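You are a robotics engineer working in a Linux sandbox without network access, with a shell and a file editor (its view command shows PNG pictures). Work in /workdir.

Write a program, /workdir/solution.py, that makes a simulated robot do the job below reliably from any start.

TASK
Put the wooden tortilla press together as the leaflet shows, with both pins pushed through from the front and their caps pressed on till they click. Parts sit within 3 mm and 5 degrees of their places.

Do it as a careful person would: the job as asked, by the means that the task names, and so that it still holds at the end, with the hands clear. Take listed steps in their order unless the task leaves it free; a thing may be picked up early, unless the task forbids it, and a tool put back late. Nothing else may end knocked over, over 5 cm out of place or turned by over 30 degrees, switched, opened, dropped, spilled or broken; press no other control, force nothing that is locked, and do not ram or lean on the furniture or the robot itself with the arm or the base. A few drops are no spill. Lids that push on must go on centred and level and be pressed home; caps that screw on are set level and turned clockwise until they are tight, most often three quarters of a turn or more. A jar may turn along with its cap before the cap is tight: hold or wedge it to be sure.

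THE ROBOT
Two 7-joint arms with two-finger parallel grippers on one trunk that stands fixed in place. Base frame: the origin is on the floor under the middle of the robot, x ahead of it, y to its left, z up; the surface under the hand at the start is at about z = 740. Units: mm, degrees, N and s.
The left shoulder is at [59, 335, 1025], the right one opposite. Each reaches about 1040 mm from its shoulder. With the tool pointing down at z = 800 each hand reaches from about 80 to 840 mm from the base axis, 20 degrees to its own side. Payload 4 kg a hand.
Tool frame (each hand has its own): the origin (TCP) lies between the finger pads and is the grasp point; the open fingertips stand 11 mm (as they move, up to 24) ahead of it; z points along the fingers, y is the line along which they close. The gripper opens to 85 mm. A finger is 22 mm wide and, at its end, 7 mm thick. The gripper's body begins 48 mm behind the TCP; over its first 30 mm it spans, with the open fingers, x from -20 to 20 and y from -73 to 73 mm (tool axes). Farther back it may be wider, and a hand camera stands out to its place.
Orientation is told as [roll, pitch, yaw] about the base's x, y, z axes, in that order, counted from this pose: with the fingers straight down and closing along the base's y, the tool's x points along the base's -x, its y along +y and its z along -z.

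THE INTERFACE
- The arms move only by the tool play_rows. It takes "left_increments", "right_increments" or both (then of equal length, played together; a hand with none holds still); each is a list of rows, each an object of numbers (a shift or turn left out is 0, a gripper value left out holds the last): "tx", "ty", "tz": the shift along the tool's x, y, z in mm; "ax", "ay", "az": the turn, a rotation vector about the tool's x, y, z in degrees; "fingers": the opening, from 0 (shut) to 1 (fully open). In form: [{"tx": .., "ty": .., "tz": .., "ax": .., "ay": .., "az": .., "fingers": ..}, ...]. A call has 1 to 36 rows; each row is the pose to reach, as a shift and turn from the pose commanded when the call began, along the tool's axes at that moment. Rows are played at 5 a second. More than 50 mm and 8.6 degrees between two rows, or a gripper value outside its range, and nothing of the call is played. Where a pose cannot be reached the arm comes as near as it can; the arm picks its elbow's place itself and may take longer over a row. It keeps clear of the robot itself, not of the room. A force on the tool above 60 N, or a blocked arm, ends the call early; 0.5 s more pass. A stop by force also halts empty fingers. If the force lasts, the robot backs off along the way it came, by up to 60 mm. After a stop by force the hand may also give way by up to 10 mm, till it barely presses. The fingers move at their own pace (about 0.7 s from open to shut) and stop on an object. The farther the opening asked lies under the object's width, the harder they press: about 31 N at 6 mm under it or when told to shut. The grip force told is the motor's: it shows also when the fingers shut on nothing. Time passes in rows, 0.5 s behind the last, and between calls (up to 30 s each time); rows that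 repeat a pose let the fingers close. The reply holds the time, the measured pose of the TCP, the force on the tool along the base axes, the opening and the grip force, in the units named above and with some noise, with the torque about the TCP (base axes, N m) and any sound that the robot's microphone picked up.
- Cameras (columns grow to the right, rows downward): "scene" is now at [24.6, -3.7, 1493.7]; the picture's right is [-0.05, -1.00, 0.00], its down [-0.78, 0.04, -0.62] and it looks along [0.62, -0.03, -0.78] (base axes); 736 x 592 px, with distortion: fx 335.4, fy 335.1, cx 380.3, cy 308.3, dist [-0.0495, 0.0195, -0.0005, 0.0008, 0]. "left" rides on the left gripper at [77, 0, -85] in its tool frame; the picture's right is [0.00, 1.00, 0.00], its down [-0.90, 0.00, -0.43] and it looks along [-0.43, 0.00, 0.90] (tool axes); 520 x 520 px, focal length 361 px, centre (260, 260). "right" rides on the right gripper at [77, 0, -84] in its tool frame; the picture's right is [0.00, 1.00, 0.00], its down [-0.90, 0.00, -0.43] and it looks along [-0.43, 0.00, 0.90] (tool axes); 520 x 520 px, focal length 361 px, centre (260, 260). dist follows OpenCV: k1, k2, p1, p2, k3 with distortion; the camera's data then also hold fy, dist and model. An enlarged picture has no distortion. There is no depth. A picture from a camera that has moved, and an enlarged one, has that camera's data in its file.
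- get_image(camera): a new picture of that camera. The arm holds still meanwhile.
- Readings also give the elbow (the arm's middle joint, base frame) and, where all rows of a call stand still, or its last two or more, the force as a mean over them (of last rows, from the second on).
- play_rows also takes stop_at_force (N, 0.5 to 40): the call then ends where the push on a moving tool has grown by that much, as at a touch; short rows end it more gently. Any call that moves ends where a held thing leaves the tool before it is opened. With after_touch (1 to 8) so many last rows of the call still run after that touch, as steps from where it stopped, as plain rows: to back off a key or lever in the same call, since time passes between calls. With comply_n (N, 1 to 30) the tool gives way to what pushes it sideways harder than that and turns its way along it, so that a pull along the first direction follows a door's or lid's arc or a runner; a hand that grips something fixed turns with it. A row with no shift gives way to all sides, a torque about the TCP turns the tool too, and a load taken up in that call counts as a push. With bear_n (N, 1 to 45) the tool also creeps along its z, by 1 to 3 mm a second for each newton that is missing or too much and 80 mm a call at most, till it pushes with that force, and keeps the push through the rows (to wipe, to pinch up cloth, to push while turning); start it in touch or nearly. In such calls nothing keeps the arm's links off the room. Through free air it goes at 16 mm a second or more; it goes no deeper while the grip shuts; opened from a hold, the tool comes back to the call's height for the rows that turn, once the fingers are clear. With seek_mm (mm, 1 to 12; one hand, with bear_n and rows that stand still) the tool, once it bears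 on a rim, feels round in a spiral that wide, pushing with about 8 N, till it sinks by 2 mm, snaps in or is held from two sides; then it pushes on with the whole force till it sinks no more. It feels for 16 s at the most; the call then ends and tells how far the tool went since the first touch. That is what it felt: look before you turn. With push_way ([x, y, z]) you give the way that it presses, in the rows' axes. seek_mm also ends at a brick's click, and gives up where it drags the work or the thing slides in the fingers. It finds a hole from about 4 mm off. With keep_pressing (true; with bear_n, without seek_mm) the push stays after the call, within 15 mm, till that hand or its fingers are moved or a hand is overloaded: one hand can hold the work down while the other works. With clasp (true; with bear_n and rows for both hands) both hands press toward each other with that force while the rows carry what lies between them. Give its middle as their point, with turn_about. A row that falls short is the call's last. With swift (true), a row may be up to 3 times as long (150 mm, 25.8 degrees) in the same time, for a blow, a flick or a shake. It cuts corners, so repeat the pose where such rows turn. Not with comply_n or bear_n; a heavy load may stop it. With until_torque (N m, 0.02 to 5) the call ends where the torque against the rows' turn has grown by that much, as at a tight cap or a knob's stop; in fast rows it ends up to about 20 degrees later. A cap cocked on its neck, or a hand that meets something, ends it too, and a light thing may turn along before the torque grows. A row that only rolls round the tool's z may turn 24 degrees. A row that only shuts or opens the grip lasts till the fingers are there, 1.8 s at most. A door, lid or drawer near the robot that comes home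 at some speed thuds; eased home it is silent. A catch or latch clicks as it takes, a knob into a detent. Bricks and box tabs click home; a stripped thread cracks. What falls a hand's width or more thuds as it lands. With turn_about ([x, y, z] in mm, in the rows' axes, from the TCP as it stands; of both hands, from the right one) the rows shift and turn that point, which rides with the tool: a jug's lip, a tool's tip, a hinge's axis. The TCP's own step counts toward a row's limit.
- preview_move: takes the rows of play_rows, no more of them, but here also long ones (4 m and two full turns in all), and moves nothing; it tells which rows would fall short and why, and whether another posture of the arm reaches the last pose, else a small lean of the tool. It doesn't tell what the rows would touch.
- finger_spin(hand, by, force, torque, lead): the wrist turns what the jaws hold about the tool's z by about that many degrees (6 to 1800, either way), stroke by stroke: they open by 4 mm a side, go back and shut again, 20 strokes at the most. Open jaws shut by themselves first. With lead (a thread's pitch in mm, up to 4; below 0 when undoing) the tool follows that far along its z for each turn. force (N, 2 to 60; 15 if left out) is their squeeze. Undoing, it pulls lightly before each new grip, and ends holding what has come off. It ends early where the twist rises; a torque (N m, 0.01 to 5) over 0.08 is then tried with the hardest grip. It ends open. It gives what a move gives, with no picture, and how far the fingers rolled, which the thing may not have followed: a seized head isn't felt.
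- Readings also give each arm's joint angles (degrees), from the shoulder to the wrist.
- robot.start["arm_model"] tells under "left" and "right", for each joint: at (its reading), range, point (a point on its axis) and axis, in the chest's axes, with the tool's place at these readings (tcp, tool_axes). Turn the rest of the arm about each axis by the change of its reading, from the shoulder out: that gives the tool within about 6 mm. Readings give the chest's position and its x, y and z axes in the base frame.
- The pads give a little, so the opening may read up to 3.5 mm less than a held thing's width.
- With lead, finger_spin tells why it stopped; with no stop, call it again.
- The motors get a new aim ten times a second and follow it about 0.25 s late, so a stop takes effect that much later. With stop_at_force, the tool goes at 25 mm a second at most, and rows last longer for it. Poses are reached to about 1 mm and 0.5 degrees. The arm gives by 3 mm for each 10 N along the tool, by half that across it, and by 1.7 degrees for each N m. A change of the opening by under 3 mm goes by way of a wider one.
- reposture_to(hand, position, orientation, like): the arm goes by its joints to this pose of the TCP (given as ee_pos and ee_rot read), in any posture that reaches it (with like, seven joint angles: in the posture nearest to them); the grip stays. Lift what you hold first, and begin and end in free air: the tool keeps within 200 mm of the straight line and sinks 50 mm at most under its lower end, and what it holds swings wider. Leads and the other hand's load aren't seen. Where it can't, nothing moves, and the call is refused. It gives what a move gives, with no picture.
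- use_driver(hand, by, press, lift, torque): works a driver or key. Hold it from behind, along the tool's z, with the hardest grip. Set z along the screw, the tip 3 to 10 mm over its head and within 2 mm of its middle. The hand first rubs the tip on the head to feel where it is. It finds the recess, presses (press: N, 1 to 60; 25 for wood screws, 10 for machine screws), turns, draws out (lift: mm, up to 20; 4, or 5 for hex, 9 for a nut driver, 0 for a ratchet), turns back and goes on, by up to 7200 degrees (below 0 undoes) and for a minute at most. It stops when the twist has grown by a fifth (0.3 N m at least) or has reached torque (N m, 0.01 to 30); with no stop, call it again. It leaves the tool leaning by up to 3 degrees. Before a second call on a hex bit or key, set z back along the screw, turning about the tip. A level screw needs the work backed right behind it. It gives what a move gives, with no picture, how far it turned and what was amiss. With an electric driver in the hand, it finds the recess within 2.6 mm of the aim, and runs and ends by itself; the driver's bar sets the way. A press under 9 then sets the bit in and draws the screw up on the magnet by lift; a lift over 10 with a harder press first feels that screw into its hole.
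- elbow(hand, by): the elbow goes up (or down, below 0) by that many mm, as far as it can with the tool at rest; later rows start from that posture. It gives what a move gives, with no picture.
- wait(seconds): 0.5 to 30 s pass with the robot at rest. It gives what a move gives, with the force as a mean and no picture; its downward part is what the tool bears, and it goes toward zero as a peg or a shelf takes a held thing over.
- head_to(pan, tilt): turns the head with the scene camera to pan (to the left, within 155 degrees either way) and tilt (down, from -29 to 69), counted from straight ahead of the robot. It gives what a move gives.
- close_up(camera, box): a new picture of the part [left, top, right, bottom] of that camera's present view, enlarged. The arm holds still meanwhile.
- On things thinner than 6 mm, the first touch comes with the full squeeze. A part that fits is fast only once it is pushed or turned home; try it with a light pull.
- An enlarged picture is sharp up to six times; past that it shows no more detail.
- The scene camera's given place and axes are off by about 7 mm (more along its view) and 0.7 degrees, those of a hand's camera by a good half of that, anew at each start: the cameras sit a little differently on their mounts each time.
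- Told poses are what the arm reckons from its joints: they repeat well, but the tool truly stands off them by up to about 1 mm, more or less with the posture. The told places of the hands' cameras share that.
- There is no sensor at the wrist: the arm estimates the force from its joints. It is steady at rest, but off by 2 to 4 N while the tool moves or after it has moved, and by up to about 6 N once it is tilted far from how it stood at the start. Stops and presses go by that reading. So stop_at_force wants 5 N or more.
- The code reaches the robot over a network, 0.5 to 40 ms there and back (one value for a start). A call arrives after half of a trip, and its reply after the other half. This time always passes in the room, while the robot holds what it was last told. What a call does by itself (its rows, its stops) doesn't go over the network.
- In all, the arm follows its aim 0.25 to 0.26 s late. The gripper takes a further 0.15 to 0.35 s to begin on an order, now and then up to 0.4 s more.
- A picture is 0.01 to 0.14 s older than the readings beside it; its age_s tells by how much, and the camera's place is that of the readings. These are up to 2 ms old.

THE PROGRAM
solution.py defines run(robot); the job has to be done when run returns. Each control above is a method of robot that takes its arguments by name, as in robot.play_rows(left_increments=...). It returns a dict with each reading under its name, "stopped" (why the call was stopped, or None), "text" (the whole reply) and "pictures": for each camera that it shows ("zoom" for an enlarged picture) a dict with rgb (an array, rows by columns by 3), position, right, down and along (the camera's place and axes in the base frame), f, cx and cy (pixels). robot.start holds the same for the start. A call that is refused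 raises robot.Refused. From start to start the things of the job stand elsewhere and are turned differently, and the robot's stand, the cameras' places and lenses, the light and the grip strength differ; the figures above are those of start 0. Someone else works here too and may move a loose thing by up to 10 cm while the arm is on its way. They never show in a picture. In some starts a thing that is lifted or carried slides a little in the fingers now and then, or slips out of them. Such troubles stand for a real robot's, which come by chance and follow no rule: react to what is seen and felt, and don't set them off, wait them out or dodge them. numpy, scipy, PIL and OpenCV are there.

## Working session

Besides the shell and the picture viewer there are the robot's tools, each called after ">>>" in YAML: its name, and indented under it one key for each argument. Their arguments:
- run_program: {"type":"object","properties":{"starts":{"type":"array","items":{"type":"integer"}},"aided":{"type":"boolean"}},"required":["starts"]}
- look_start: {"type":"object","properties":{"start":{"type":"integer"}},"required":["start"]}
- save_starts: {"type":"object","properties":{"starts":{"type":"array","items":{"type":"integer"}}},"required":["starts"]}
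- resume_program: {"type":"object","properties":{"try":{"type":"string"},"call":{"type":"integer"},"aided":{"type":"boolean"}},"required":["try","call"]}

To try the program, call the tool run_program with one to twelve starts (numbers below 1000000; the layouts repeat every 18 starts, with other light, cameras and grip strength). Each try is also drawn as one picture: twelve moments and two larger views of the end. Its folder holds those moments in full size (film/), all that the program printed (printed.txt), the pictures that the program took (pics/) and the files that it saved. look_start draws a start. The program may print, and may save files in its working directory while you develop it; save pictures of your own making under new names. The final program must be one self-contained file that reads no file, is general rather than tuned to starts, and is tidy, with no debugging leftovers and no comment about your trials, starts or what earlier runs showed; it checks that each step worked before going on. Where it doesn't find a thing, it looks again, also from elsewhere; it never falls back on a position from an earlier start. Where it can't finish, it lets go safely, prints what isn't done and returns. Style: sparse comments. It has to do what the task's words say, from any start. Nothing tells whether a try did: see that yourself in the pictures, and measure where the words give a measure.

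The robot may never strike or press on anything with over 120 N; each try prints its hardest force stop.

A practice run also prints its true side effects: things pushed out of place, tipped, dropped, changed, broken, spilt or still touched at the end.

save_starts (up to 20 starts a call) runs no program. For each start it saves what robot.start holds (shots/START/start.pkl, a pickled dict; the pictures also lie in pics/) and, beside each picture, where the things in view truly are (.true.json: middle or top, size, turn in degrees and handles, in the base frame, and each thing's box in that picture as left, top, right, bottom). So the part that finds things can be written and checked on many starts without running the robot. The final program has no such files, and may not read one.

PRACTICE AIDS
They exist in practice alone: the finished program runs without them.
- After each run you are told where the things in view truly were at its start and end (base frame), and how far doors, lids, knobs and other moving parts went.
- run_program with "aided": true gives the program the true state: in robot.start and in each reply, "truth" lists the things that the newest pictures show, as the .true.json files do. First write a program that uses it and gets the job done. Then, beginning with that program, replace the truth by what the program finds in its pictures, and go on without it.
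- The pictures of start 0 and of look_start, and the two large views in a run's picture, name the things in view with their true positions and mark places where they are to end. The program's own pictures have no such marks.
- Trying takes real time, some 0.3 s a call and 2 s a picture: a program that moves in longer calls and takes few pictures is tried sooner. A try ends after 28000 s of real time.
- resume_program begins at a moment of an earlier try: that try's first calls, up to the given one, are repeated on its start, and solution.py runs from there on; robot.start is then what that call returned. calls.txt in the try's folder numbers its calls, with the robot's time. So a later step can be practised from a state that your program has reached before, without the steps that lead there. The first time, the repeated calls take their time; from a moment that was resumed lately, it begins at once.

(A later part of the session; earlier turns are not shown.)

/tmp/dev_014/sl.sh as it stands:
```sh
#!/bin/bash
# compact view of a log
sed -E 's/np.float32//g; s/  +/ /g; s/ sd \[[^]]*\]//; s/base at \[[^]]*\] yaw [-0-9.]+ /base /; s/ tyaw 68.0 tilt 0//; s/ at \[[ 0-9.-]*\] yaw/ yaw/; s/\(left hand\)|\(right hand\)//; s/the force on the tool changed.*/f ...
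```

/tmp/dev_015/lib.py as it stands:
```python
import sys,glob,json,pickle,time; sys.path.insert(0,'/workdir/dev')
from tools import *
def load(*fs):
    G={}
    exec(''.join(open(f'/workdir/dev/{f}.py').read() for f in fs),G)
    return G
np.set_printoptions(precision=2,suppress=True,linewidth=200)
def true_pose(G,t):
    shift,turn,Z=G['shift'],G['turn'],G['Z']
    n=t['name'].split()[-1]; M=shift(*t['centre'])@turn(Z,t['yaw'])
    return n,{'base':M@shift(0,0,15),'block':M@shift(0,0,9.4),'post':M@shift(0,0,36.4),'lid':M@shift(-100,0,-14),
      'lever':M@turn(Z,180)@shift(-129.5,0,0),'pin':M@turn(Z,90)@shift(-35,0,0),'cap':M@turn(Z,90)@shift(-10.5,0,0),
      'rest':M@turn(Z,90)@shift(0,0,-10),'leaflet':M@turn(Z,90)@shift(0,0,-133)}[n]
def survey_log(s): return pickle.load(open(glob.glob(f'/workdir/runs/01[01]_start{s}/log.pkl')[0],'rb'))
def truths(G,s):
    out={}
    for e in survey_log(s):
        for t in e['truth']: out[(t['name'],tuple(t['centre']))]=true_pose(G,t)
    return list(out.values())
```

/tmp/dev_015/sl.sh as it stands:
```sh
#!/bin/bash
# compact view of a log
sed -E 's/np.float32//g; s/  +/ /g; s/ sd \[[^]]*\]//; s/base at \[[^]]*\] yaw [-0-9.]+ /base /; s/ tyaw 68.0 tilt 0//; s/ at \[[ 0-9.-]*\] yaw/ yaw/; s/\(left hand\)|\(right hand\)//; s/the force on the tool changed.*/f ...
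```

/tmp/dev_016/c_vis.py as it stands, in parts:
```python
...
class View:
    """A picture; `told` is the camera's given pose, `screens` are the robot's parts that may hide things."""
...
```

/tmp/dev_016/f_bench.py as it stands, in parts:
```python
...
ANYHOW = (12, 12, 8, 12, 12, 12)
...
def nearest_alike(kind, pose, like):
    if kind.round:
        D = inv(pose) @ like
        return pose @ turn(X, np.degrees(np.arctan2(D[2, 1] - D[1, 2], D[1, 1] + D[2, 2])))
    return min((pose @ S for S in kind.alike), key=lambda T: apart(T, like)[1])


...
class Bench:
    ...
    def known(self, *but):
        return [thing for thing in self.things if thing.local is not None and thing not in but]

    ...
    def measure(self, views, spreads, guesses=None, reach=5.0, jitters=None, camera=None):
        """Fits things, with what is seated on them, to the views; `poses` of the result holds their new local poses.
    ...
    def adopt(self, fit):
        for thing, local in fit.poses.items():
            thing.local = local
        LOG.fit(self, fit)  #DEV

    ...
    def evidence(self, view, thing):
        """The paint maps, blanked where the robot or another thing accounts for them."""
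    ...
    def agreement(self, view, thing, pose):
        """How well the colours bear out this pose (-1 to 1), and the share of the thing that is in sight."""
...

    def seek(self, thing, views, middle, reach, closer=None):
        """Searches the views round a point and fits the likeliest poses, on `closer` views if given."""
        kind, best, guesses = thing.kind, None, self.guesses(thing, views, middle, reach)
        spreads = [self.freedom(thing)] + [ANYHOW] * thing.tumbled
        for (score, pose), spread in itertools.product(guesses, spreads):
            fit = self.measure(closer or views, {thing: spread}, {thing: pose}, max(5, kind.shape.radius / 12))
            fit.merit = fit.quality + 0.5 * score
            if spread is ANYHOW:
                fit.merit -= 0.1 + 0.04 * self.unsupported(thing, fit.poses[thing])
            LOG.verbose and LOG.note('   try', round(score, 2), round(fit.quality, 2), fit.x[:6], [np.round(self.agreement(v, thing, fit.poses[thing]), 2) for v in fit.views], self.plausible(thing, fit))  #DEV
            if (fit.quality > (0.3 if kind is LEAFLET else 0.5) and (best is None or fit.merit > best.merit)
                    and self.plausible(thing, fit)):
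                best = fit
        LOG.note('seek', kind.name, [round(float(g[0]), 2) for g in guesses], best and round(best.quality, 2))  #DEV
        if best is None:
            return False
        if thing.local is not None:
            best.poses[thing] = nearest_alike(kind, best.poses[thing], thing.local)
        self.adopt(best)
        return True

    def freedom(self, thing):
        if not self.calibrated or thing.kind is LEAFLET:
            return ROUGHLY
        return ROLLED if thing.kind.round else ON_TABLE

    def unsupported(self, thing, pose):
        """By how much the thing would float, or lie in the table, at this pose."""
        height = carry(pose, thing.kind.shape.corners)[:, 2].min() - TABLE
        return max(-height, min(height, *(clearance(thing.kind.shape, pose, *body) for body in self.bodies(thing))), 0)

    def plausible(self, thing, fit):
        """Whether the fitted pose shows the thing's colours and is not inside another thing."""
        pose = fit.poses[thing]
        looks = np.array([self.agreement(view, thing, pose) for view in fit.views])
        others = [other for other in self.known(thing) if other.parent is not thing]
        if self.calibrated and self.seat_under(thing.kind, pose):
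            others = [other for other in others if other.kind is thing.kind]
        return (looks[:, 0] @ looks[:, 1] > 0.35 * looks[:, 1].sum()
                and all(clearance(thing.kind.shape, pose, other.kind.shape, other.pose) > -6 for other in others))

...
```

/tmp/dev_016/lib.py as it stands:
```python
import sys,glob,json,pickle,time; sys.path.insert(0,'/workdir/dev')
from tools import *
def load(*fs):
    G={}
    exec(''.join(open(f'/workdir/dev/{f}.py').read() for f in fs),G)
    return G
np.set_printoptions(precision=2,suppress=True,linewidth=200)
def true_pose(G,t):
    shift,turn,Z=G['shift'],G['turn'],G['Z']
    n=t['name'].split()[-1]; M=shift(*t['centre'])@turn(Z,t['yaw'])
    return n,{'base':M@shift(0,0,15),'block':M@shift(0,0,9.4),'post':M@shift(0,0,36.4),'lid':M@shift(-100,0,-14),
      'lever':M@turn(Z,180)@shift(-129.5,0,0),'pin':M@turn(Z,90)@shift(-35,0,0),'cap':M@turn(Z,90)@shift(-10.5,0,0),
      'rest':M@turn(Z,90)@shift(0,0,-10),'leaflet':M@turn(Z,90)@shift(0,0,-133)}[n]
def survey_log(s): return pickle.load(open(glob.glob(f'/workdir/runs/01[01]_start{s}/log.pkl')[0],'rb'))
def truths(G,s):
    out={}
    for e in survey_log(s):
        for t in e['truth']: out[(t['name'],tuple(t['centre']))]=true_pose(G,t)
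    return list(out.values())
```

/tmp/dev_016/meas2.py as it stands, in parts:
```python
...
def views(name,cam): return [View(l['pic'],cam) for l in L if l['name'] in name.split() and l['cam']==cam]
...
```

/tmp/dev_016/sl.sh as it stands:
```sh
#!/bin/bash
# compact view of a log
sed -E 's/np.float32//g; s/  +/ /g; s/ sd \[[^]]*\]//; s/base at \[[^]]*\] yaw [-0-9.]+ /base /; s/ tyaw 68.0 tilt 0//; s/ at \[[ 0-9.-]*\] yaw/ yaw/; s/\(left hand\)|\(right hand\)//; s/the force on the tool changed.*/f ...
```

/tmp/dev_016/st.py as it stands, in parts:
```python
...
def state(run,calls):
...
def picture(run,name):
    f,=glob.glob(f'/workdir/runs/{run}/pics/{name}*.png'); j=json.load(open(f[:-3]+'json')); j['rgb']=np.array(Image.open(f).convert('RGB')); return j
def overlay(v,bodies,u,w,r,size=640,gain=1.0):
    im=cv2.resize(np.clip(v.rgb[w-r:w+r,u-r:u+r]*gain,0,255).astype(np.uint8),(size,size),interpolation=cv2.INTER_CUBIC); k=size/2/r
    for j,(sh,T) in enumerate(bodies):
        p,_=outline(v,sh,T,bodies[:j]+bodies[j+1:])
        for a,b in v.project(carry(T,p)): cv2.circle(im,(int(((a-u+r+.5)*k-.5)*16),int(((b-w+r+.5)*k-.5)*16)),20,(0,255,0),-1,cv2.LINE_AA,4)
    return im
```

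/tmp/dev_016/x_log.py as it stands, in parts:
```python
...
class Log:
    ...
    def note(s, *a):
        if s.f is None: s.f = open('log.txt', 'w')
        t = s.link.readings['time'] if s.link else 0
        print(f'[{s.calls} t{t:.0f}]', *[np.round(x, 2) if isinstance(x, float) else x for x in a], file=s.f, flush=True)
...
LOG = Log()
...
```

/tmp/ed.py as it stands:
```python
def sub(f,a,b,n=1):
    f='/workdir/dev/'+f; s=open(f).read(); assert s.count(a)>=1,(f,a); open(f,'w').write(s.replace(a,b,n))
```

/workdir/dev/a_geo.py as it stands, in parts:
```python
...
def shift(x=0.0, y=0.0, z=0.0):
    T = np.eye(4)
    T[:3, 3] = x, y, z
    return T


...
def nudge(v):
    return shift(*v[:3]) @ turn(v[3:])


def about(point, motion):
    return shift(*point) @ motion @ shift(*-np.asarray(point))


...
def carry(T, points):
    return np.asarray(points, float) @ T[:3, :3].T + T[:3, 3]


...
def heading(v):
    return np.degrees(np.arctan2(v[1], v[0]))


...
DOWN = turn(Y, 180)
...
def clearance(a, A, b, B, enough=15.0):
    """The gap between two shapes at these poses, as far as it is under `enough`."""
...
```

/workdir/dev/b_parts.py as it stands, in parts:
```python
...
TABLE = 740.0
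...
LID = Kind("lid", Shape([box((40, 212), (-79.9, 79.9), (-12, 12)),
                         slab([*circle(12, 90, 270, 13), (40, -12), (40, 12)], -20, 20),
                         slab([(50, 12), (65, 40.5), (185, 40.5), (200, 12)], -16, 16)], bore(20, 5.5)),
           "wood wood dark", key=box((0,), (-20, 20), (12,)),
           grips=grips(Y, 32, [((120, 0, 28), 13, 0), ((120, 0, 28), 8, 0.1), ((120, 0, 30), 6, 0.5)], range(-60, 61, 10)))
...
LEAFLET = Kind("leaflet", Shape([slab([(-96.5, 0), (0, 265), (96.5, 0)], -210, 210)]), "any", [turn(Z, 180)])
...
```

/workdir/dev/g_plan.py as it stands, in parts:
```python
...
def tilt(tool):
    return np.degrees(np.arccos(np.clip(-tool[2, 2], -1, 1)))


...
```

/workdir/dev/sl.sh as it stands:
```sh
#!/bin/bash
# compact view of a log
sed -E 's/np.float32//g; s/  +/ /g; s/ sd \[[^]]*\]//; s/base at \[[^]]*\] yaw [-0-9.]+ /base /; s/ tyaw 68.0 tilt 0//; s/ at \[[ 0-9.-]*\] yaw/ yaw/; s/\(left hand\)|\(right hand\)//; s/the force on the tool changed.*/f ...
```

```bash
cd /workdir/dev; ./sl.sh ../runs/016_start119/log.txt | sed -n 1,90p | cut -c1-200; ls ../runs/016_start119; ls ../runs/016_start119/pics | grep png | tr '\n' ' '; cat ../runs/016_start119/printed.txt | tail -20
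```

```text
[6 t7] seek base [0.71, 0.47, 0.4, 0.36] 0.92
[6 t7] fit ['scene2', 'scene3', 'scene4'] q 0.92 [0. 0.91 0.94] base dx [-2.1 4.7 -1.2 -0.8 0.2 -2.6] sh 0.92/451 ERR [ -7.8 -20.9 -1.2] tyaw 106.0 tilt 0
[6 t7] seek leaflet [0.33, 0.31, 0.3, 0.3, 0.29, 0.28, 0.26] 0.78
[6 t7] fit ['scene1'] q 0.78 [0.78] leaflet yaw 169.2 dx [ 6.6 -8.3 -2.7 -0.4 -0.2 7.6] sh 0.78/234
[9 t16] seek base [0.71, 0.49, 0.37] 0.97
[9 t16] fit ['left5'] q 0.97 [0.97] base dx [-2. -1.5 -2.9 -0.3 -0.2 2.1] sh 0.97/256 ERR [ 3.5 -2.5 -2.9] tyaw 106.0 tilt 0
[15 t33] calibrated left [-0.46 0.39 -4.75 0.02 0.45 -0.05] [0.66 0.67 0.53 0.11 0.13 0.26] [0.05 0.04 0.04 0 0. 0 ]
[15 t33] fit ['left5', 'left6', 'left7', 'left8'] q 0.98 [0.97 0.99 1. 0.95] base dx [-2.6 3.6 -0.1 0 0 0.2] sh 0.98/925 ERR [ 0.9 1.1 -0.1] tyaw 106.0 tilt 0
[15 t33] trim [-0.37 -0.1 0.08 -0.01 0.06 0.02 -0.04 0 -0.09 -0.01 0 -0.01] [0.4 0.25 0.32 0.06 0.1 0.21] [0.96 0.99 1. 0.96 1. ]
[20 t44] seek base [0.72, 0.39] 0.87
[20 t44] fit ['right9'] q 0.87 [0.87] base dx [-1.7 2.9 0.8 0.2 -0.1 -1.7] sh 0.87/209 ERR [-0.8 3.9 0.8] tyaw 106.0 tilt 0
[26 t61] calibrated right [-0.88 3.35 0.24 -0.02 -0.41 0.2 ] [0.86 0.73 0.6 0.13 0.16 0.27] [0.04 0.05 0.02 0.01 0.01 0 ]
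[26 t61] fit ['right9', 'right10', 'right11', 'right12'] q 0.96 [0.86 1. 1. 0.98] base dx [ 1.4 -4.1 0 0. 0 -0.2] sh 0.96/840 ERR [ 0.6 -0.2 0 ] tyaw 106.0 tilt 0
[26 t61] trim [ 0.39 -0.2 -0.03 -0.03 -0.07 0.02 -0.07 0.03 0.01 0 -0.02 -0.03] [0.45 0.33 0.43 0.07 0.11 0.25] [0.86 1. 1. 0.99 0.93]
[29 t67] seek base [0.81, 0.48, 0.4] 0.96
[29 t67] fit ['scene13'] q 0.96 [0.96] base dx [-1.6 -0.5 -1.5 -0.9 0.2 1.4] sh 0.96/335 ERR [ -7.6 -20.8 -1.5] tyaw 106.0 tilt 0
[29 t67] calibrated scene [ 1.3 -4.44 2.63 0.17 -1.29 0.09] [3.98 3. 1.35 0.18 0.23 0.08] 0.96
[33 t67] seek lid [0.67, 0.52, 0.45, 0.41, 0.41, 0.38, 0.38] 0.92
[33 t67] fit ['scene15', 'scene16', 'scene17'] q 0.92 [0. 0.96 0.91] lid yaw 98.0 dx [-0.2 2. -0.2 0 0.1 1.4] sh 0.92/512 ERR [ 0.7 -1.6 0 ] tyaw 98.0 tilt 0
[33 t67] seek pin rest [0.59] 0.81
[33 t67] fit ['scene15', 'scene16', 'scene17'] q 0.81 [0. 0.8 0.81] pin rest yaw 15.2 dx [ 1.2 -1.7 -0.2 0 0. -1.3] sh 0.81/268
[33 t67] seek lever [0.53, 0.32, 0.31] 0.87
[33 t67] fit ['scene15', 'scene16', 'scene17'] q 0.87 [0.86 0.87 0 ] lever yaw -14.1 dx [-3.3 2.7 0 0. 0 -0.6] sh 0.87/382 ERR [ 1. -0.5 -0.1] tyaw 166.0 tilt 0
[33 t67] seek leaflet [0.33, 0.32, 0.3, 0.29, 0.29, 0.28, 0.27] 0.81
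[33 t67] fit ['scene14'] q 0.81 [0.81] leaflet yaw 169.1 dx [ 5.1 -6.3 -1.1 -0.2 -0.1 -10.9] sh 0.81/234
[33 t67] seek lever post [0.76, 0.71, 0.68, 0.64, 0.64, 0.56, 0.54] 0.94
[33 t67] fit ['scene15', 'scene16', 'scene17'] q 0.94 [0.94 0.95 0 ] lever post yaw -2.8 dx [ -2.3 -1.1 0 0 0 -15.6] sh 0.94/196 ERR [-0.2 -0.4 -0.4] tyaw -4.0 tilt 0
[33 t67] seek lever post [0.71, 0.64, 0.64, 0.56, 0.54, 0.5] 0.94
[33 t67] fit ['scene15', 'scene16', 'scene17'] q 0.94 [0.93 0.95 0 ] lever post yaw 147.6 dx [-2.6 -1.3 -0.1 0 0 -6. ] sh 0.94/196 ERR [-0.1 0.2 -0.5] tyaw 146.0 tilt 0
[33 t67] seek hinge block [0.64, 0.6, 0.55, 0.44, 0.4, 0.38, 0.34] 0.98
[33 t67] fit ['scene15', 'scene16', 'scene17'] q 0.98 [1. 0.97 0 ] hinge block yaw 17.7 dx [ 0 -0.5 0 0 0. -9. ] sh 0.98/64 ERR [-0.5 -0.5 -0.4] tyaw 17.0 tilt 0
[33 t67] seek hinge block [0.64, 0.55, 0.44, 0.4, 0.38, 0.34] 0.93
[33 t67] fit ['scene15', 'scene16', 'scene17'] q 0.93 [0.94 0.91 0 ] hinge block yaw 57.1 dx [ 0.4 0.1 0 0 0. 12.5] sh 0.93/140 ERR [ 0.4 0.1 -0.4] tyaw 59.0 tilt 0
[33 t67] === ADVANCE back hinge block real 146 cpu 23
[33 t67] PLAN back hinge block left 0.79 tilts 15.0 14.96 grip [-4.71 0 17.59] [-0.97 0 -0.26] 
[37 t100] fit ['left19'] q 0.99 [0.99] hinge block yaw 59.3 dx [ 0.4 0.1 0 0 0. 2.2] sh 0.99/81 ERR [ 0.9 0.2 -0.4] tyaw 59.0 tilt 0
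[41 t110] REFUSED reposture_to was refused: it found no way there; nothing moved
[41 t110] refused swing left [ 3.9 52.1 -2.4 47.1 16. 75.1 111.9] [ 0.97 45.94 -9.67 50.43 5.7 65.15 -19.32]
[46 t124] sight [0.4 0.4 0 ] shares base:0.97/595
[46 t124] slid? [ 1.23 -0.04 0.71 -0.02 -3.17 -0.03] 0.75 0.89 0.94 0.7462836
[46 t124] fit ['left20', 'scene21'] q 0.96 [0.99 0.95] base dx [ 0 0.1 -0.1 0 0 0 ] sh 0.99/598 ERR [ 1. 0.2 -0.2] tyaw 106.0 tilt 0
 hinge block yaw -74.2 dx [ 0 0 0.1 0 0. 0 ] sh 0.79/77 ERR [ 0.1 -0.1 0.4] tyaw -74.0 tilt 3
[47 t132] go [ 0 0. 31.] at [ 0.2 -0.1 30.7] F [-3.04 -1.94 -0.5 ] False
[49 t132] sight [ 0.2 -0.1 0 ] shares base:0.97/580
[49 t132] fit ['left22', 'scene23'] q 0.97 [0.94 0.98] base dx [0 0 -0.1 0 0 0 ] sh 0.97/581 ERR [ 1.2 0.1 -0.4] tyaw 106.0 tilt 0
 hinge block yaw -74.2 dx [0 0 0 0 0 -0.] sh 0.97/66 ERR [-0.2 0.1 0.1] tyaw -74.0 tilt 0
[50 t134] go [ 0 0. 31.] at [ 0.07 -0.26 30.9 ] F [-2.3 -2.26 -0.6 ] False
[50 t134] INJECT offset [1.97 0.38 0 ]
[51 t136] ! play_rows stopped in row 8 : force
[51 t136] go [ 1.97 0.38 -2. ] at [ 1.47 0.88 22.49] F [-3.49 -3.17 1.2 ] True
[52 t145] ! play_rows stopped in row 3 : it sank and bears again, or is held from two sides; the commanded pose is now the measured one []
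[52 t145] feel time: 144.6 | left_ee_pos: [646.8, 60.7, 800.8] | left_ee_rot: [-0.1, -14.0, -74.1] | left_ft_force: [-4.1, 1.2, 1.5] | left_mean force: [-4.73, 3.08, 6.81] | left_wrist_torque: [0.01, 
[57 t149] sight [ 0.3 1.3 0 ] shares base:0.96/577 block:0.37/79
[57 t149] fit ['left24', 'scene25'] q 0.96 [0.89 0.98] base dx [ 0 0. 0 0 0 0.] sh 0.96/583 ERR [ 1.5 0.4 -0.4] tyaw 106.0 tilt 0
 hinge block yaw -74.0 dx [ 1.5 -0.4 0.1 0 0.1 0.1] sh 0.92/79 ERR [ 0.4 0 -0.3] tyaw -74.0 tilt 0
[57 t149] VERIFY back hinge block [-0.7 0.16 0.7 ] 2.03 0.92 79.0
[57 t149] === ADVANCE front hinge block real 292 cpu 29
[57 t149] PLAN front hinge block left 0.74 tilts 0.0 0.04 grip [0 0 14.71] [1. 0 0.] 
[61 t157] fit ['left27'] q 1.00 [1.] hinge block yaw 17.0 dx [ 0.8 0.6 0 0. 0 -0.7] sh 1.00/58 ERR [ 0.4 0.1 -0.4] tyaw 17.0 tilt 0
[68 t170] sight [ 0.1 0.2 0 ] shares base:0.97/550 block:0.88/109
[68 t170] slid? [-1.68 -0.24 8.15 0.2 1.48 -0.06] 0.62 0.86 1.0 0.75903285
[68 t170] fit ['left28', 'scene29'] q 0.95 [0.96 0.95] base dx [0 0 0 0. 0 0.] sh 0.98/540 ERR [ 1.6 0.6 -0.3] tyaw 106.0 tilt 0
 hinge block yaw -74.0 dx [-0.1 -0.1 0 0 -0.1 0 ] sh 0.86/70 ERR [ 1. 0.7 -0.9] tyaw -74.0 tilt 0
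[69 t178] go [ 0 0. 31.] at [ 0.05 -0.49 30.5 ] F [-0.53 -0.79 -0.4 ] False
[71 t178] sight [-0.1 -0.4 0 ] shares base:0.95/496 block:0.89/71
[71 t178] fit ['left30', 'scene31'] q 0.95 [0.95 0.95] base dx [-0.1 0 -0.1 0 0 0 ] sh 0.95/497 ERR [ 1.4 0.2 -0.5] tyaw 106.0 tilt 0
 hinge block yaw -74.4 dx [0 -0.1 0 0.1 -0.1 0 ] sh 1.00/68 ERR [ 1.2 0.2 -0.4] tyaw -75.0 tilt 1
[72 t180] go [ 0 0. 31.] at [-0.08 -0.1 31.19] F [-0.2 -1.81 -0.6 ] False
[73 t182] ! play_rows stopped in row 9 : force
[73 t182] go [ 0 0. -2.] at [ 0.08 -0.25 20.39] F [-2.18 -2.19 1.1 ] True
[74 t200] feel time: 200.4 | left_ee_pos: [590.5, 36.9, 804.7] | left_ee_rot: [-0.1, -0.9, 105.5] | left_ft_force: [-2.7, -0.7, 7.6] | left_mean force: [-2.32, 1.17, 6.8] | left_wrist_torque: [-0.06, 
[79 t205] sight [ 0.2 -1.6 -0.3] shares base:0.96/528 block:0.65/88 block:0.78/91
[79 t205] fit ['left32', 'scene33'] q 0.93 [0.93 0.94] base dx [0 0 0 0 0 0.] sh 0.96/529 ERR [ 0.6 -0.4 -0.6] tyaw 105.0 tilt 0
 hinge block yaw -74.7 dx [-0.9 0 0.1 0 -0.1 0 ] sh 0.92/87 ERR [ 1.1 0.2 -0.8] tyaw -75.0 tilt 0
[79 t205] VERIFY front hinge block [-0.49 -0.1 0.37] 0.64 0.92 87.0
[79 t205] === ADVANCE back lever post real 413 cpu 34
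[79 t205] PLAN back lever post left 1.64 tilts 30.01 30.03 grip [6.35 0 3.01] [-0.87 0 0.5 ] 
[84 t212] fit ['left35'] q 0.96 [0.96] lever post yaw 147.0 dx [-0.1 0.7 0 0 0. -0.6] sh 0.96/26 ERR [-0.2 0.9 -0.4] tyaw 146.0 tilt 0
[89 t224] INJECT drop lever post [725.53 97.3 927.8 ]
[90 t225] ! play_rows None ['heard: thud']
[91 t227] TROUBLE the lever post slipped out of the fingers
[94 t232] === ADVANCE back lever post real 456 cpu 35
[95 t232] seek lever post [0.78, 0.75, 0.72, 0.71] 0.99
[95 t232] fit ['scene37'] q 0.99 [0.99] lever post yaw -124.1 dx [-2.5 2.3 0 0 0. -1.6] sh 0.99/97 ERR [ 0.9 0.3 -0.1] tyaw 56.0 tilt 90
[95 t232] PLAN back lever post left 6.28 tilts 45.0 45.01 grip [0 17.45 1.45] [0 0.71 -0.71] 
[99 t242] seek lever post [0.59, 0.57, 0.49, 0.45, 0.4, 0.37, 0.36, 0.34, 0.33, 0.39] 0.88
[99 t242] fit ['left39'] q 0.88 [0.88] lever post yaw -124.2 dx [ 0.7 1.1 -0.1 0 0. -1.6] sh 0.88/113 ERR [-0.5 1.4 -0.2] tyaw 56.0 tilt 90
[108 t264] sight [-1.2 -0.4 0 ] shares base:0.96/484 block:0.92/59 block:0.75/59
[108 t264] fit ['left40', 'scene41'] q 0.92 [0.84 0.94] base dx [0 0 0 0 0 0.] sh 0.96/484 ERR [-0.6 -0.8 -0.6] tyaw 105.0 tilt 0
 lever post yaw 105.2 dx [0 0 0.1 0 -0.1 0 ] sh 0.81/88 ERR [-1.2 -1.6 2. ] tyaw -75.0 tilt 3
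calls.txt
film
film.png
fits
log.txt
pics
printed.txt
solution.py
state
000_left.png 000_right.png 000_scene.png 004_scene.png 005_zoom.png 006_zoom.png 007_zoom.png 011_left.png 014_left.png 017_left.png 020_left.png 027_right.png 030_right.png 033_right.png 036_right.png 040_zoom.png 041_scene.png 042_zoom.png 043_zoom.png 044_zoom.png 049_scene.png 050_zoom.png 062_left.png 063_zoom.png 066_left.png 067_zoom.png 075_left.png 076_zoom.png 080_scene.png 081_zoom.png 088_left.png 089_zoom.png 092_left.png 093_zoom.png 101_left.png 102_zoom.png 107_scene.png 108_left.png 119_scene.png 120_zoom.png 123_scene.png 124_zoom.png 133_left.png 134_zoom.png 137_left.png 138_zoom.png 144_left.png 145_zoom.png 149_scene.png 150_zoom.png 156_left.png 157_zoom.png 160_left.png 161_zoom.png 167_left.png 168_zoom.png 175_scene.png 176_right.png 187_scene.png 188_zoom.png 189_zoom.png 190_zoom.png 191_zoom.png 194_right.png 197_right.png 199_right.png 201_right.png 205_left.png 209_right.png 213_left.png 215_left.png 218_scene.png 219_zoom.png 220_zoom.png 221_zoom.png 222_zoom.png 225_right.png 228_right.png 230_right.png 232_right.png 236_left.png 240_right.png 244_left.png 246_left.png 248_scene.png 249_zoom.png 250_zoom.png 251_zoom.png 252_zoom.png 255_right.png 258_right.png 260_right.png 262_right.png 266_left.png 270_right.png 274_left.png 276_left.png 278_scene.png 279_zoom.png 280_zoom.png 281_zoom.png 282_zoom.png 285_right.png 288_right.png 290_right.png 292_right.png 296_left.png 299_right.png 304_left.png 306_left.png 308_scene.png 309_zoom.png 310_zoom.png 311_zoom.png 312_zoom.png 315_right.png 317_right.png 320_right.png 322_right.png 326_left.png 329_right.png 333_left.png 336_left.png 338_scene.png 339_zoom.png 340_zoom.png 341_zoom.png 342_zoom.png 345_right.png 347_right.png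 349_right.png 352_right.png 356_left.png 359_right.png 363_left.png 365_left.png 367_scene.png 368_zoom.png 369_zoom.png 370_zoom.png 371_zoom.png 374_right.png 376_right.png 378_right.png 380_right.png 385_left.png 388_right.png 392_left.png 394_left.png 396_scene.png 397_zoom.png 398_zoom.png 399_zoom.png 400_zoom.png 403_right.png 405_right.png 407_right.png 409_right.png 414_left.png 417_right.png 421_left.png 423_left.png 425_scene.png 426_scene.png Setback with the back lever post: the lever post slipped out of the fingers.
Setback with the lid: the lid slipped out of the fingers.
Setback with the lid: a lid was not found.
Setback with the lid: a lid was not found.
Setback with the lid: a lid was not found.
Setback with the lid: a lid was not found.
Setback with the lid: a lid was not found.
Setback with the lid: a lid was not found.
Setback with the lid: a lid was not found.
Setback with the lid: a lid was not found.
Not done: lid, hinge pin, hinge cap, lever, lever pin, lever cap.
```

```bash
cd /workdir/dev; python3 -c "
import cv2,numpy as np
d='/workdir/runs/016_start119/pics/'
ims=[cv2.imread(d+n+'.png') for n in ('188_zoom','194_right','197_right')]
cv2.imwrite('/tmp/a.png',np.hstack([cv2.resize(i,None,fx=520/i.shape[0],fy=520/i.shape[0]) for i in ims]))"; grep -n "INJECT drop lid" -A12 ../runs/016_start119/log.txt | cut -c1-200; cat fake.py | head -20
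```

```text
124:[151 t366] INJECT drop lid [ 698.21 -173.22  948.75]
125-[153 t369] TROUBLE the lid slipped out of the fingers
126-[156 t374] === ADVANCE lid real 691 cpu 52
127-[157 t374] seek lid [0.47, 0.39, 0.37, 0.36, 0.34, 0.34, 0.34, 0.31, 0.31, 0.3, 0.26, 0.26, 0.2] None
128-[160 t374] seek lid [0.48, 0.39, 0.37, 0.37, 0.34, 0.32, 0.31, 0.31, 0.27, 0.27, 0.27, 0.25, 0.21] None
129-[163 t393] seek lid [0.45, 0.44, 0.35, 0.34, 0.31, 0.29, 0.29, 0.28, 0.27, 0.26, 0.26, 0.26, 0.41] None
130-[165 t405] seek lid [0.18, 0.15, 0.15, 0.15, 0.11, 0.11, 0.11, 0.1, 0.17] None
131-[167 t410] seek lid [] None
132-[169 t417] seek lid [] None
133-[173 t426] seek lid [] None
134-[176 t435] seek lid [0.12, 0.35] None
135-[180 t445] seek lid [0.36, 0.33, 0.33, 0.31, 0.3, 0.27, 0.27, 0.27, 0.25, 0.25, 0.23, 0.23, 0.28] None
136-[182 t450] seek lid [] None
from lib import *
class Refused(Exception): pass
class Fake:
    Refused=Refused
    def __init__(s,n):
        s.start=pickle.load(open(f'/workdir/shots/{n}/start.pkl','rb')); s.L=survey_log(n); s.k=0
    def get_image(s,camera): return dict(pictures={camera:s.L[0]['pic']},text='',truth=s.L[0]['truth'])
    def close_up(s,camera,box):
        s.k+=1; return dict(pictures={'zoom':s.L[1+(s.k-1)%3]['pic']},text='',truth=s.L[0]['truth'])
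def parked(G,bench):
    r=dict(bench.link.readings); bench.link.readings=r
    for h in bench.hands: setq(G,h,np.array([-72,4.5,3.6,95.5,0,80,135.]))
def setq(G,h,q,T=None):
    r=h.link.readings; T=h.arm.tool_at(q) if T is None else T
    r[h.name+'_joint angles']=list(q); r[h.name+'_ee_pos']=list(T[:3,3]); r[h.name+'_ee_rot']=list(G['Rotation'].from_matrix((T@G['DOWN'])[:3,:3]).as_euler('xyz',degrees=True))
```

View /tmp/a.png

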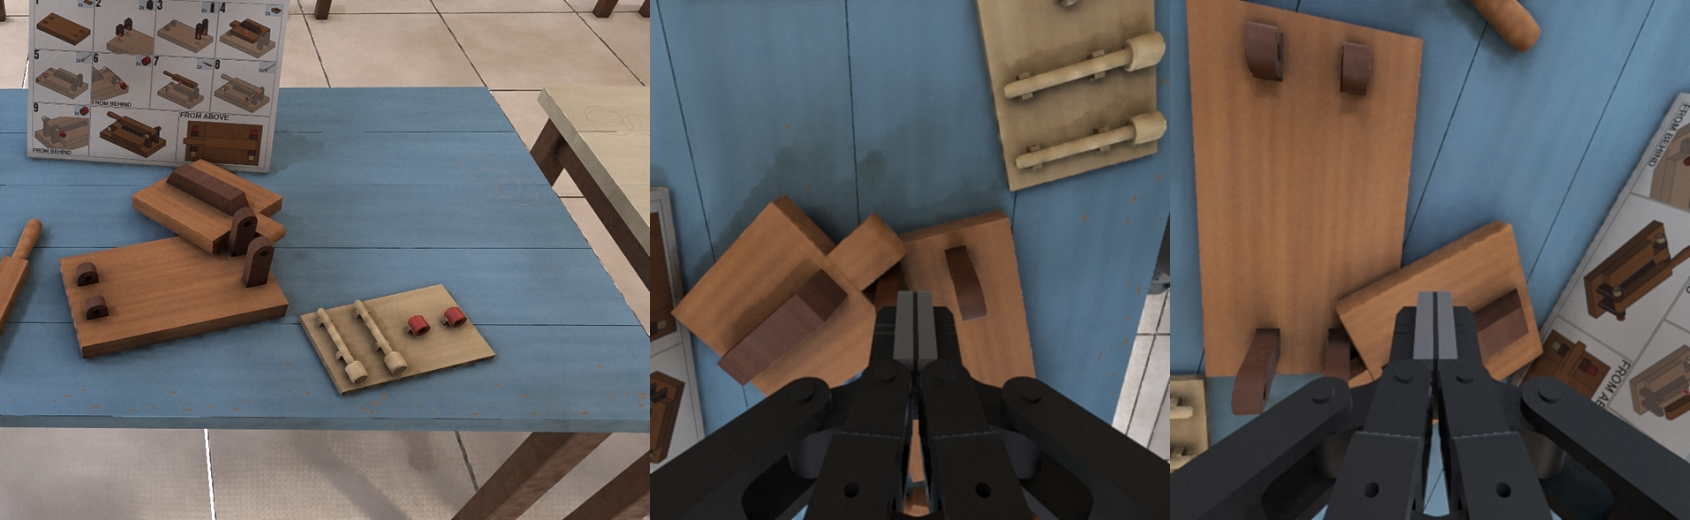

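```bash
cd /workdir/dev; export PYTHONPATH=$PYTHONPATH:.:/tmp; cat /tmp/ed.py; cat > /tmp/e1.py <<'EOF'
from ed import sub
s=open('/workdir/dev/f_bench.py').read()
a=s.index('    def seek(self'); b=s.index('    def freedom(self')
new='''    def seek(self, thing, views, middle, reach, closer=None):
        """Searches the views round a point and fits the likeliest poses, on `closer` views if given."""
        kind, guesses = thing.kind, self.guesses(thing, views, middle, reach)

        def attempt(score, pose, spread):
            fit = self.measure(closer or views, {thing: spread}, {thing: pose}, max(5, kind.shape.radius / 12))
            fit.score, fit.merit = score, fit.quality + 0.5 * score
            if spread is ANYHOW:
                fit.merit -= 0.1 + 0.04 * self.unsupported(thing, fit.poses[thing])
            LOG.verbose and LOG.note('   try', round(score, 2), round(fit.quality, 2), round(fit.merit, 2), fit.x[:6], [np.round(self.agreement(v, thing, fit.poses[thing]), 2) for v in fit.views], self.plausible(thing, fit))  #DEV
            return fit

        def ranked(fits):
            return sorted(fits, key=lambda fit: -fit.merit)

        def winner(fits):
            least = 0.3 if kind is LEAFLET else 0.5
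            return next((fit for fit in fits if fit.quality > least and self.plausible(thing, fit)), None)

        spreads, chance = [self.freedom(thing)] + [ANYHOW] * thing.tumbled, np.random.default_rng()
        fits = ranked(attempt(*guess, spread) for guess in guesses for spread in spreads)
        best = winner(fits)
        for share in (1, 1, 0.7, 0.5) if thing.tumbled else ():
            if best and best.quality > 0.8:
                break
            leads = [fit for fit in fits if fit.score > 0.25][:6]
            starts = [(fit.score, self.leaning(thing, fit, share * chance.normal(0, (8, 8, 0, 13, 13, 8)))) for fit in leads * 6]
            fits = ranked(fits + [attempt(*start, ANYHOW) for start in starts])
            best = winner(fits)
        LOG.note('seek', kind.name, [round(float(g[0]), 2) for g in guesses], len(fits), best and round(best.quality, 2))  #DEV
        if best is None:
            return False
        if thing.local is not None:
            best.poses[thing] = nearest_alike(kind, best.poses[thing], thing.local)
        self.adopt(best)
        return True

    def leaning(self, thing, fit, change):
        """A fitted pose, changed and then moved along the line of sight till it rests on the table or another thing."""
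        shape, bodies = thing.kind.shape, self.bodies(thing)
        middle = carry(fit.poses[thing], shape.middle)
        pose = about(middle, nudge(change)) @ fit.poses[thing]
        ray = fit.views[0].pose[:3, 3] - middle
        ray /= max(ray[2], 100)
        pose = shift(*ray * (TABLE - carry(pose, shape.corners)[:, 2].min())) @ pose
        poses = [shift(*height * ray) @ pose for height in range(0, 90, 4)]
        return next((T for T in poses if all(clearance(shape, T, *body, 1) > -3 for body in bodies)), pose)

'''
open('/workdir/dev/f_bench.py','w').write(s[:a]+new+s[b:])
sub('f_bench.py','''        return (looks[:, 0] @ looks[:, 1] > 0.35 * looks[:, 1].sum()
                and all(clearance(thing.kind.shape, pose, other.kind.shape, other.pose) > -6 for other in others))''',
'''        return looks[:, 0] @ looks[:, 1] > 0.35 * looks[:, 1].sum() and all(
            clearance(thing.kind.shape, pose, other.kind.shape, other.pose) > (-3.5 if other.kind is thing.kind else -6)
            for other in others)''')
EOF
python3 /tmp/e1.py
cat > /tmp/t4.py <<'EOF'
from st import *
job,b=state('016_start119',156)
LOG.note=lambda *a:print(*a)
lid=b.things[1]
for rep in range(3):
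  for names in (['188_zoom'],['189_zoom','190_zoom','191_zoom']):
    vs=[View(picture('016_start119',n),b.scene) for n in names]
    for v in vs: v.screens=[x for h in b.hands for x in h.bodies()]
    lid.local=None
    t0=time.time()
    sp=np.r_[carry(lid.last_seen,LID.shape.middle)[:2],760]
    ok=b.seek(lid,vs,*((sp,240) if len(vs)==1 else ((600,30,740),650))); print(ok,time.time()-t0,ok and tilt(lid.pose@DOWN))
EOF
python3 /tmp/t4.py 2>&1 | cut -c1-250
```

```text
def sub(f,a,b,n=1):
    f='/workdir/dev/'+f; s=open(f).read(); assert s.count(a)>=1,(f,a); open(f,'w').write(s.replace(a,b,n))
seek lid [0.47, 0.39, 0.37, 0.35, 0.34, 0.34, 0.32, 0.31, 0.26, 0.25, 0.24, 0.24, 0.2] 170 None
False 16.3317768573761 False
seek lid [0.48, 0.39, 0.37, 0.37, 0.34, 0.32, 0.31, 0.31, 0.27, 0.27, 0.27, 0.25, 0.21] 170 None
False 42.62712645530701 False
seek lid [0.47, 0.39, 0.37, 0.35, 0.34, 0.34, 0.32, 0.31, 0.26, 0.25, 0.24, 0.24, 0.2] 170 None
False 16.42729949951172 False
seek lid [0.48, 0.39, 0.37, 0.37, 0.34, 0.32, 0.31, 0.31, 0.27, 0.27, 0.27, 0.25, 0.21] 170 None
False 42.360936403274536 False
seek lid [0.47, 0.39, 0.37, 0.35, 0.34, 0.34, 0.32, 0.31, 0.26, 0.25, 0.24, 0.24, 0.2] 170 None
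False 16.78181743621826 False
seek lid [0.48, 0.39, 0.37, 0.37, 0.34, 0.32, 0.31, 0.31, 0.27, 0.27, 0.27, 0.25, 0.21] 170 None
False 38.61484408378601 False
```

```bash
cd /workdir/dev; export PYTHONPATH=$PYTHONPATH:.:/tmp; cat > /tmp/t4.py <<'EOF'
from st import *
job,b=state('016_start119',156)
LOG.note=lambda *a:print(*a); LOG.verbose=False
lid=b.things[1]
vs=[View(picture('016_start119',n),b.scene) for n in ['188_zoom']]
v=vs[0]
for v in vs: v.screens=[x for h in b.hands for x in h.bodies()]
sp=np.r_[carry(lid.last_seen,LID.shape.middle)[:2],760]
gs=b.guesses(lid,vs,sp,240)
maps=b.evidence(v,lid)
ims=[]
for sc,T in gs[:4]:
    print(sc,carry(T,LID.shape.middle),heading(T[:3,0]))
    ims.append(overlay(v,[(LID.shape,T)],240,240,130,420))
for k in ('wood','dark'):
    ims.append(cv2.resize(np.dstack([np.uint8(127+127*np.clip(maps[k],-1,1))]*3)[110:370,110:370],(420,420)))
cv2.imwrite('/tmp/a.png',np.vstack([np.hstack(ims[:3]),np.hstack(ims[3:])])[...,::-1])
EOF
python3 /tmp/t4.py 2>&1 | cut -c1-250; grep -i "lid" ../runs/016_start119/log.txt | head -5 | cut -c1-250; python3 -c "
import json;print(json.load(open('/workdir/runs/016_start119/pics/188_zoom.json')).keys())"
```

```text
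0.46626472 [ 810.57 -152.8   766.25] 46.196857514308924
0.38944823 [ 849.78 -113.59  766.25] -133.21542674793807
0.36870888 [ 838.58 -124.79  766.25] -141.61485538690332
0.35288313 [ 793.76 -158.41  766.25] 33.59771455586103
[33 t67] seek lid [0.67, 0.52, 0.45, 0.41, 0.41, 0.38, 0.38] 0.92
[33 t67] fit  ['scene15', 'scene16', 'scene17'] q 0.92 [0.   0.96 0.91] lid at [ 806.7 -418.6  766. ] yaw 98.0 dx [-0.2  2.  -0.2  0.   0.1  1.4] sd [1.  0.5 0.9 0.2 0.2 0.2] sh 0.92/512 ERR [ 0.7 -1.6  0. ] tyaw 98.0 tilt 0
[46 t124]    slid? [ 1.23 -0.04  0.71 -0.02 -3.17 -0.03] 0.75 0.89 0.94 0.7462836
[68 t170]    slid? [-1.68 -0.24  8.15  0.2   1.48 -0.06] 0.62 0.86 1.0 0.75903285
[111 t270]    slid? [ 2.66  0.05  2.06 -0.13 -2.43  0.12] 0.78 0.92 0.99 0.7643005
dict_keys(['position', 'right', 'down', 'along', 'f', 'cx', 'cy', 'age_s'])
```

View /tmp/a.png

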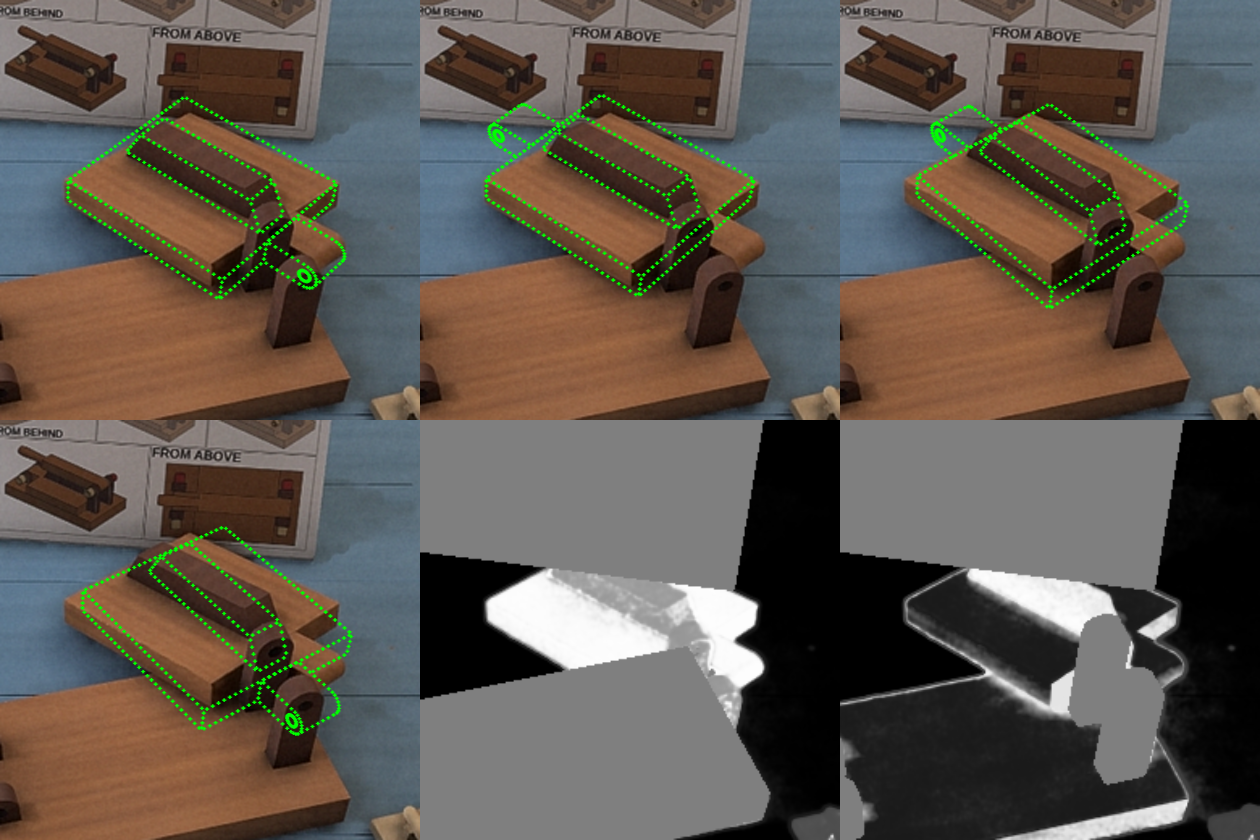

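```bash
cd /workdir/dev; export PYTHONPATH=$PYTHONPATH:.:/tmp; cat > /tmp/t4.py <<'EOF'
from st import *
job,b=state('016_start119',156)
LOG.note=lambda *a:print(*a); LOG.verbose=False
lid=b.things[1]
vs=[View(picture('016_start119',n),b.scene) for n in ['188_zoom']]
v=vs[0]
for v in vs: v.screens=[x for h in b.hands for x in h.bodies()]
sp=np.r_[carry(lid.last_seen,LID.shape.middle)[:2],760]
F=[]; m=b.measure
def mm(*a,**k): f=m(*a,**k); F.append(f); return f
b.measure=mm
b.seek(lid,vs,sp,240)
F.sort(key=lambda f:-f.merit); ims=[]
for f in F[:8]:
    T=f.poses[lid]; print(round(f.quality,2),round(f.merit,2),carry(T,LID.shape.middle),tilt(T@DOWN),b.unsupported(lid,T),b.agreement(v,lid,T),[(o.kind.name,round(clearance(LID.shape,T,o.kind.shape,o.pose),1)) for o in b.known(lid) if clearance(LID.shape,T,o.kind.shape,o.pose)<5])
    ims.append(overlay(v,[(LID.shape,T),(LEAFLET.shape,b.leaflet.pose)],200,200,190,520))
cv2.imwrite('/tmp/a.png',np.hstack(ims[:3])[...,::-1])
EOF
python3 /tmp/t4.py 2>&1 | cut -c1-250
```

```text
seek lid [0.47, 0.39, 0.37, 0.35, 0.34, 0.34, 0.32, 0.31, 0.26, 0.25, 0.24, 0.24, 0.2] 170 None
0.95 1.02 [ 790.68 -146.41  788.57] 10.269714568349436 1.5909950984391799 (np.float32(0.89555585), np.float64(0.8611111111111112)) [('base', np.float64(-1.3)), ('leaflet', np.float64(-21.0)), ('lever post', np.float64(-3.5))]
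0.95 0.97 [ 792.36 -146.67  787.03] 10.133614782387992 2.827561629601746 (np.float32(0.902983), np.float64(0.8555555555555555)) [('base', np.float64(-2.6)), ('leaflet', np.float64(-21.8)), ('lever post', np.float64(-2.9))]
0.95 0.96 [ 792.91 -146.79  786.51] 10.094512882959366 3.2561548447445148 (np.float32(0.9052037), np.float64(0.8555555555555555)) [('base', np.float64(-3.1)), ('leaflet', np.float64(-21.6)), ('lever post', np.float64(-2.5))]
0.95 0.95 [ 792.95 -146.79  786.47] 10.097444977231833 3.296546202538593 (np.float32(0.9052037), np.float64(0.8555555555555555)) [('base', np.float64(-3.1)), ('leaflet', np.float64(-21.5)), ('lever post', np.float64(-2.4))]
0.95 0.94 [ 793.36 -146.86  786.09] 10.048360043091808 3.5745610278985396 (np.float32(0.91218585), np.float64(0.8555555555555555)) [('base', np.float64(-3.4)), ('leaflet', np.float64(-21.3)), ('lever post', np.float64(-2.2))]
0.95 0.93 [ 793.73 -146.93  785.75] 10.040545041049866 3.887588424182354 (np.float32(0.91229963), np.float64(0.8555555555555555)) [('base', np.float64(-3.7)), ('leaflet', np.float64(-21.0)), ('lever post', np.float64(-1.9))]
0.95 0.92 [ 794.2  -147.03  785.3 ] 9.986134543515744 4.215782072376442 (np.float32(0.9122733), np.float64(0.8555555555555555)) [('base', np.float64(-4.1)), ('leaflet', np.float64(-21.2)), ('lever post', np.float64(-2.2))]
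0.95 0.91 [ 794.28 -147.02  785.24] 9.996847472834391 4.293348614128149 (np.float32(0.91161), np.float64(0.8555555555555555)) [('base', np.float64(-4.1)), ('leaflet', np.float64(-21.2)), ('lever post', np.float64(-2.1))]
```

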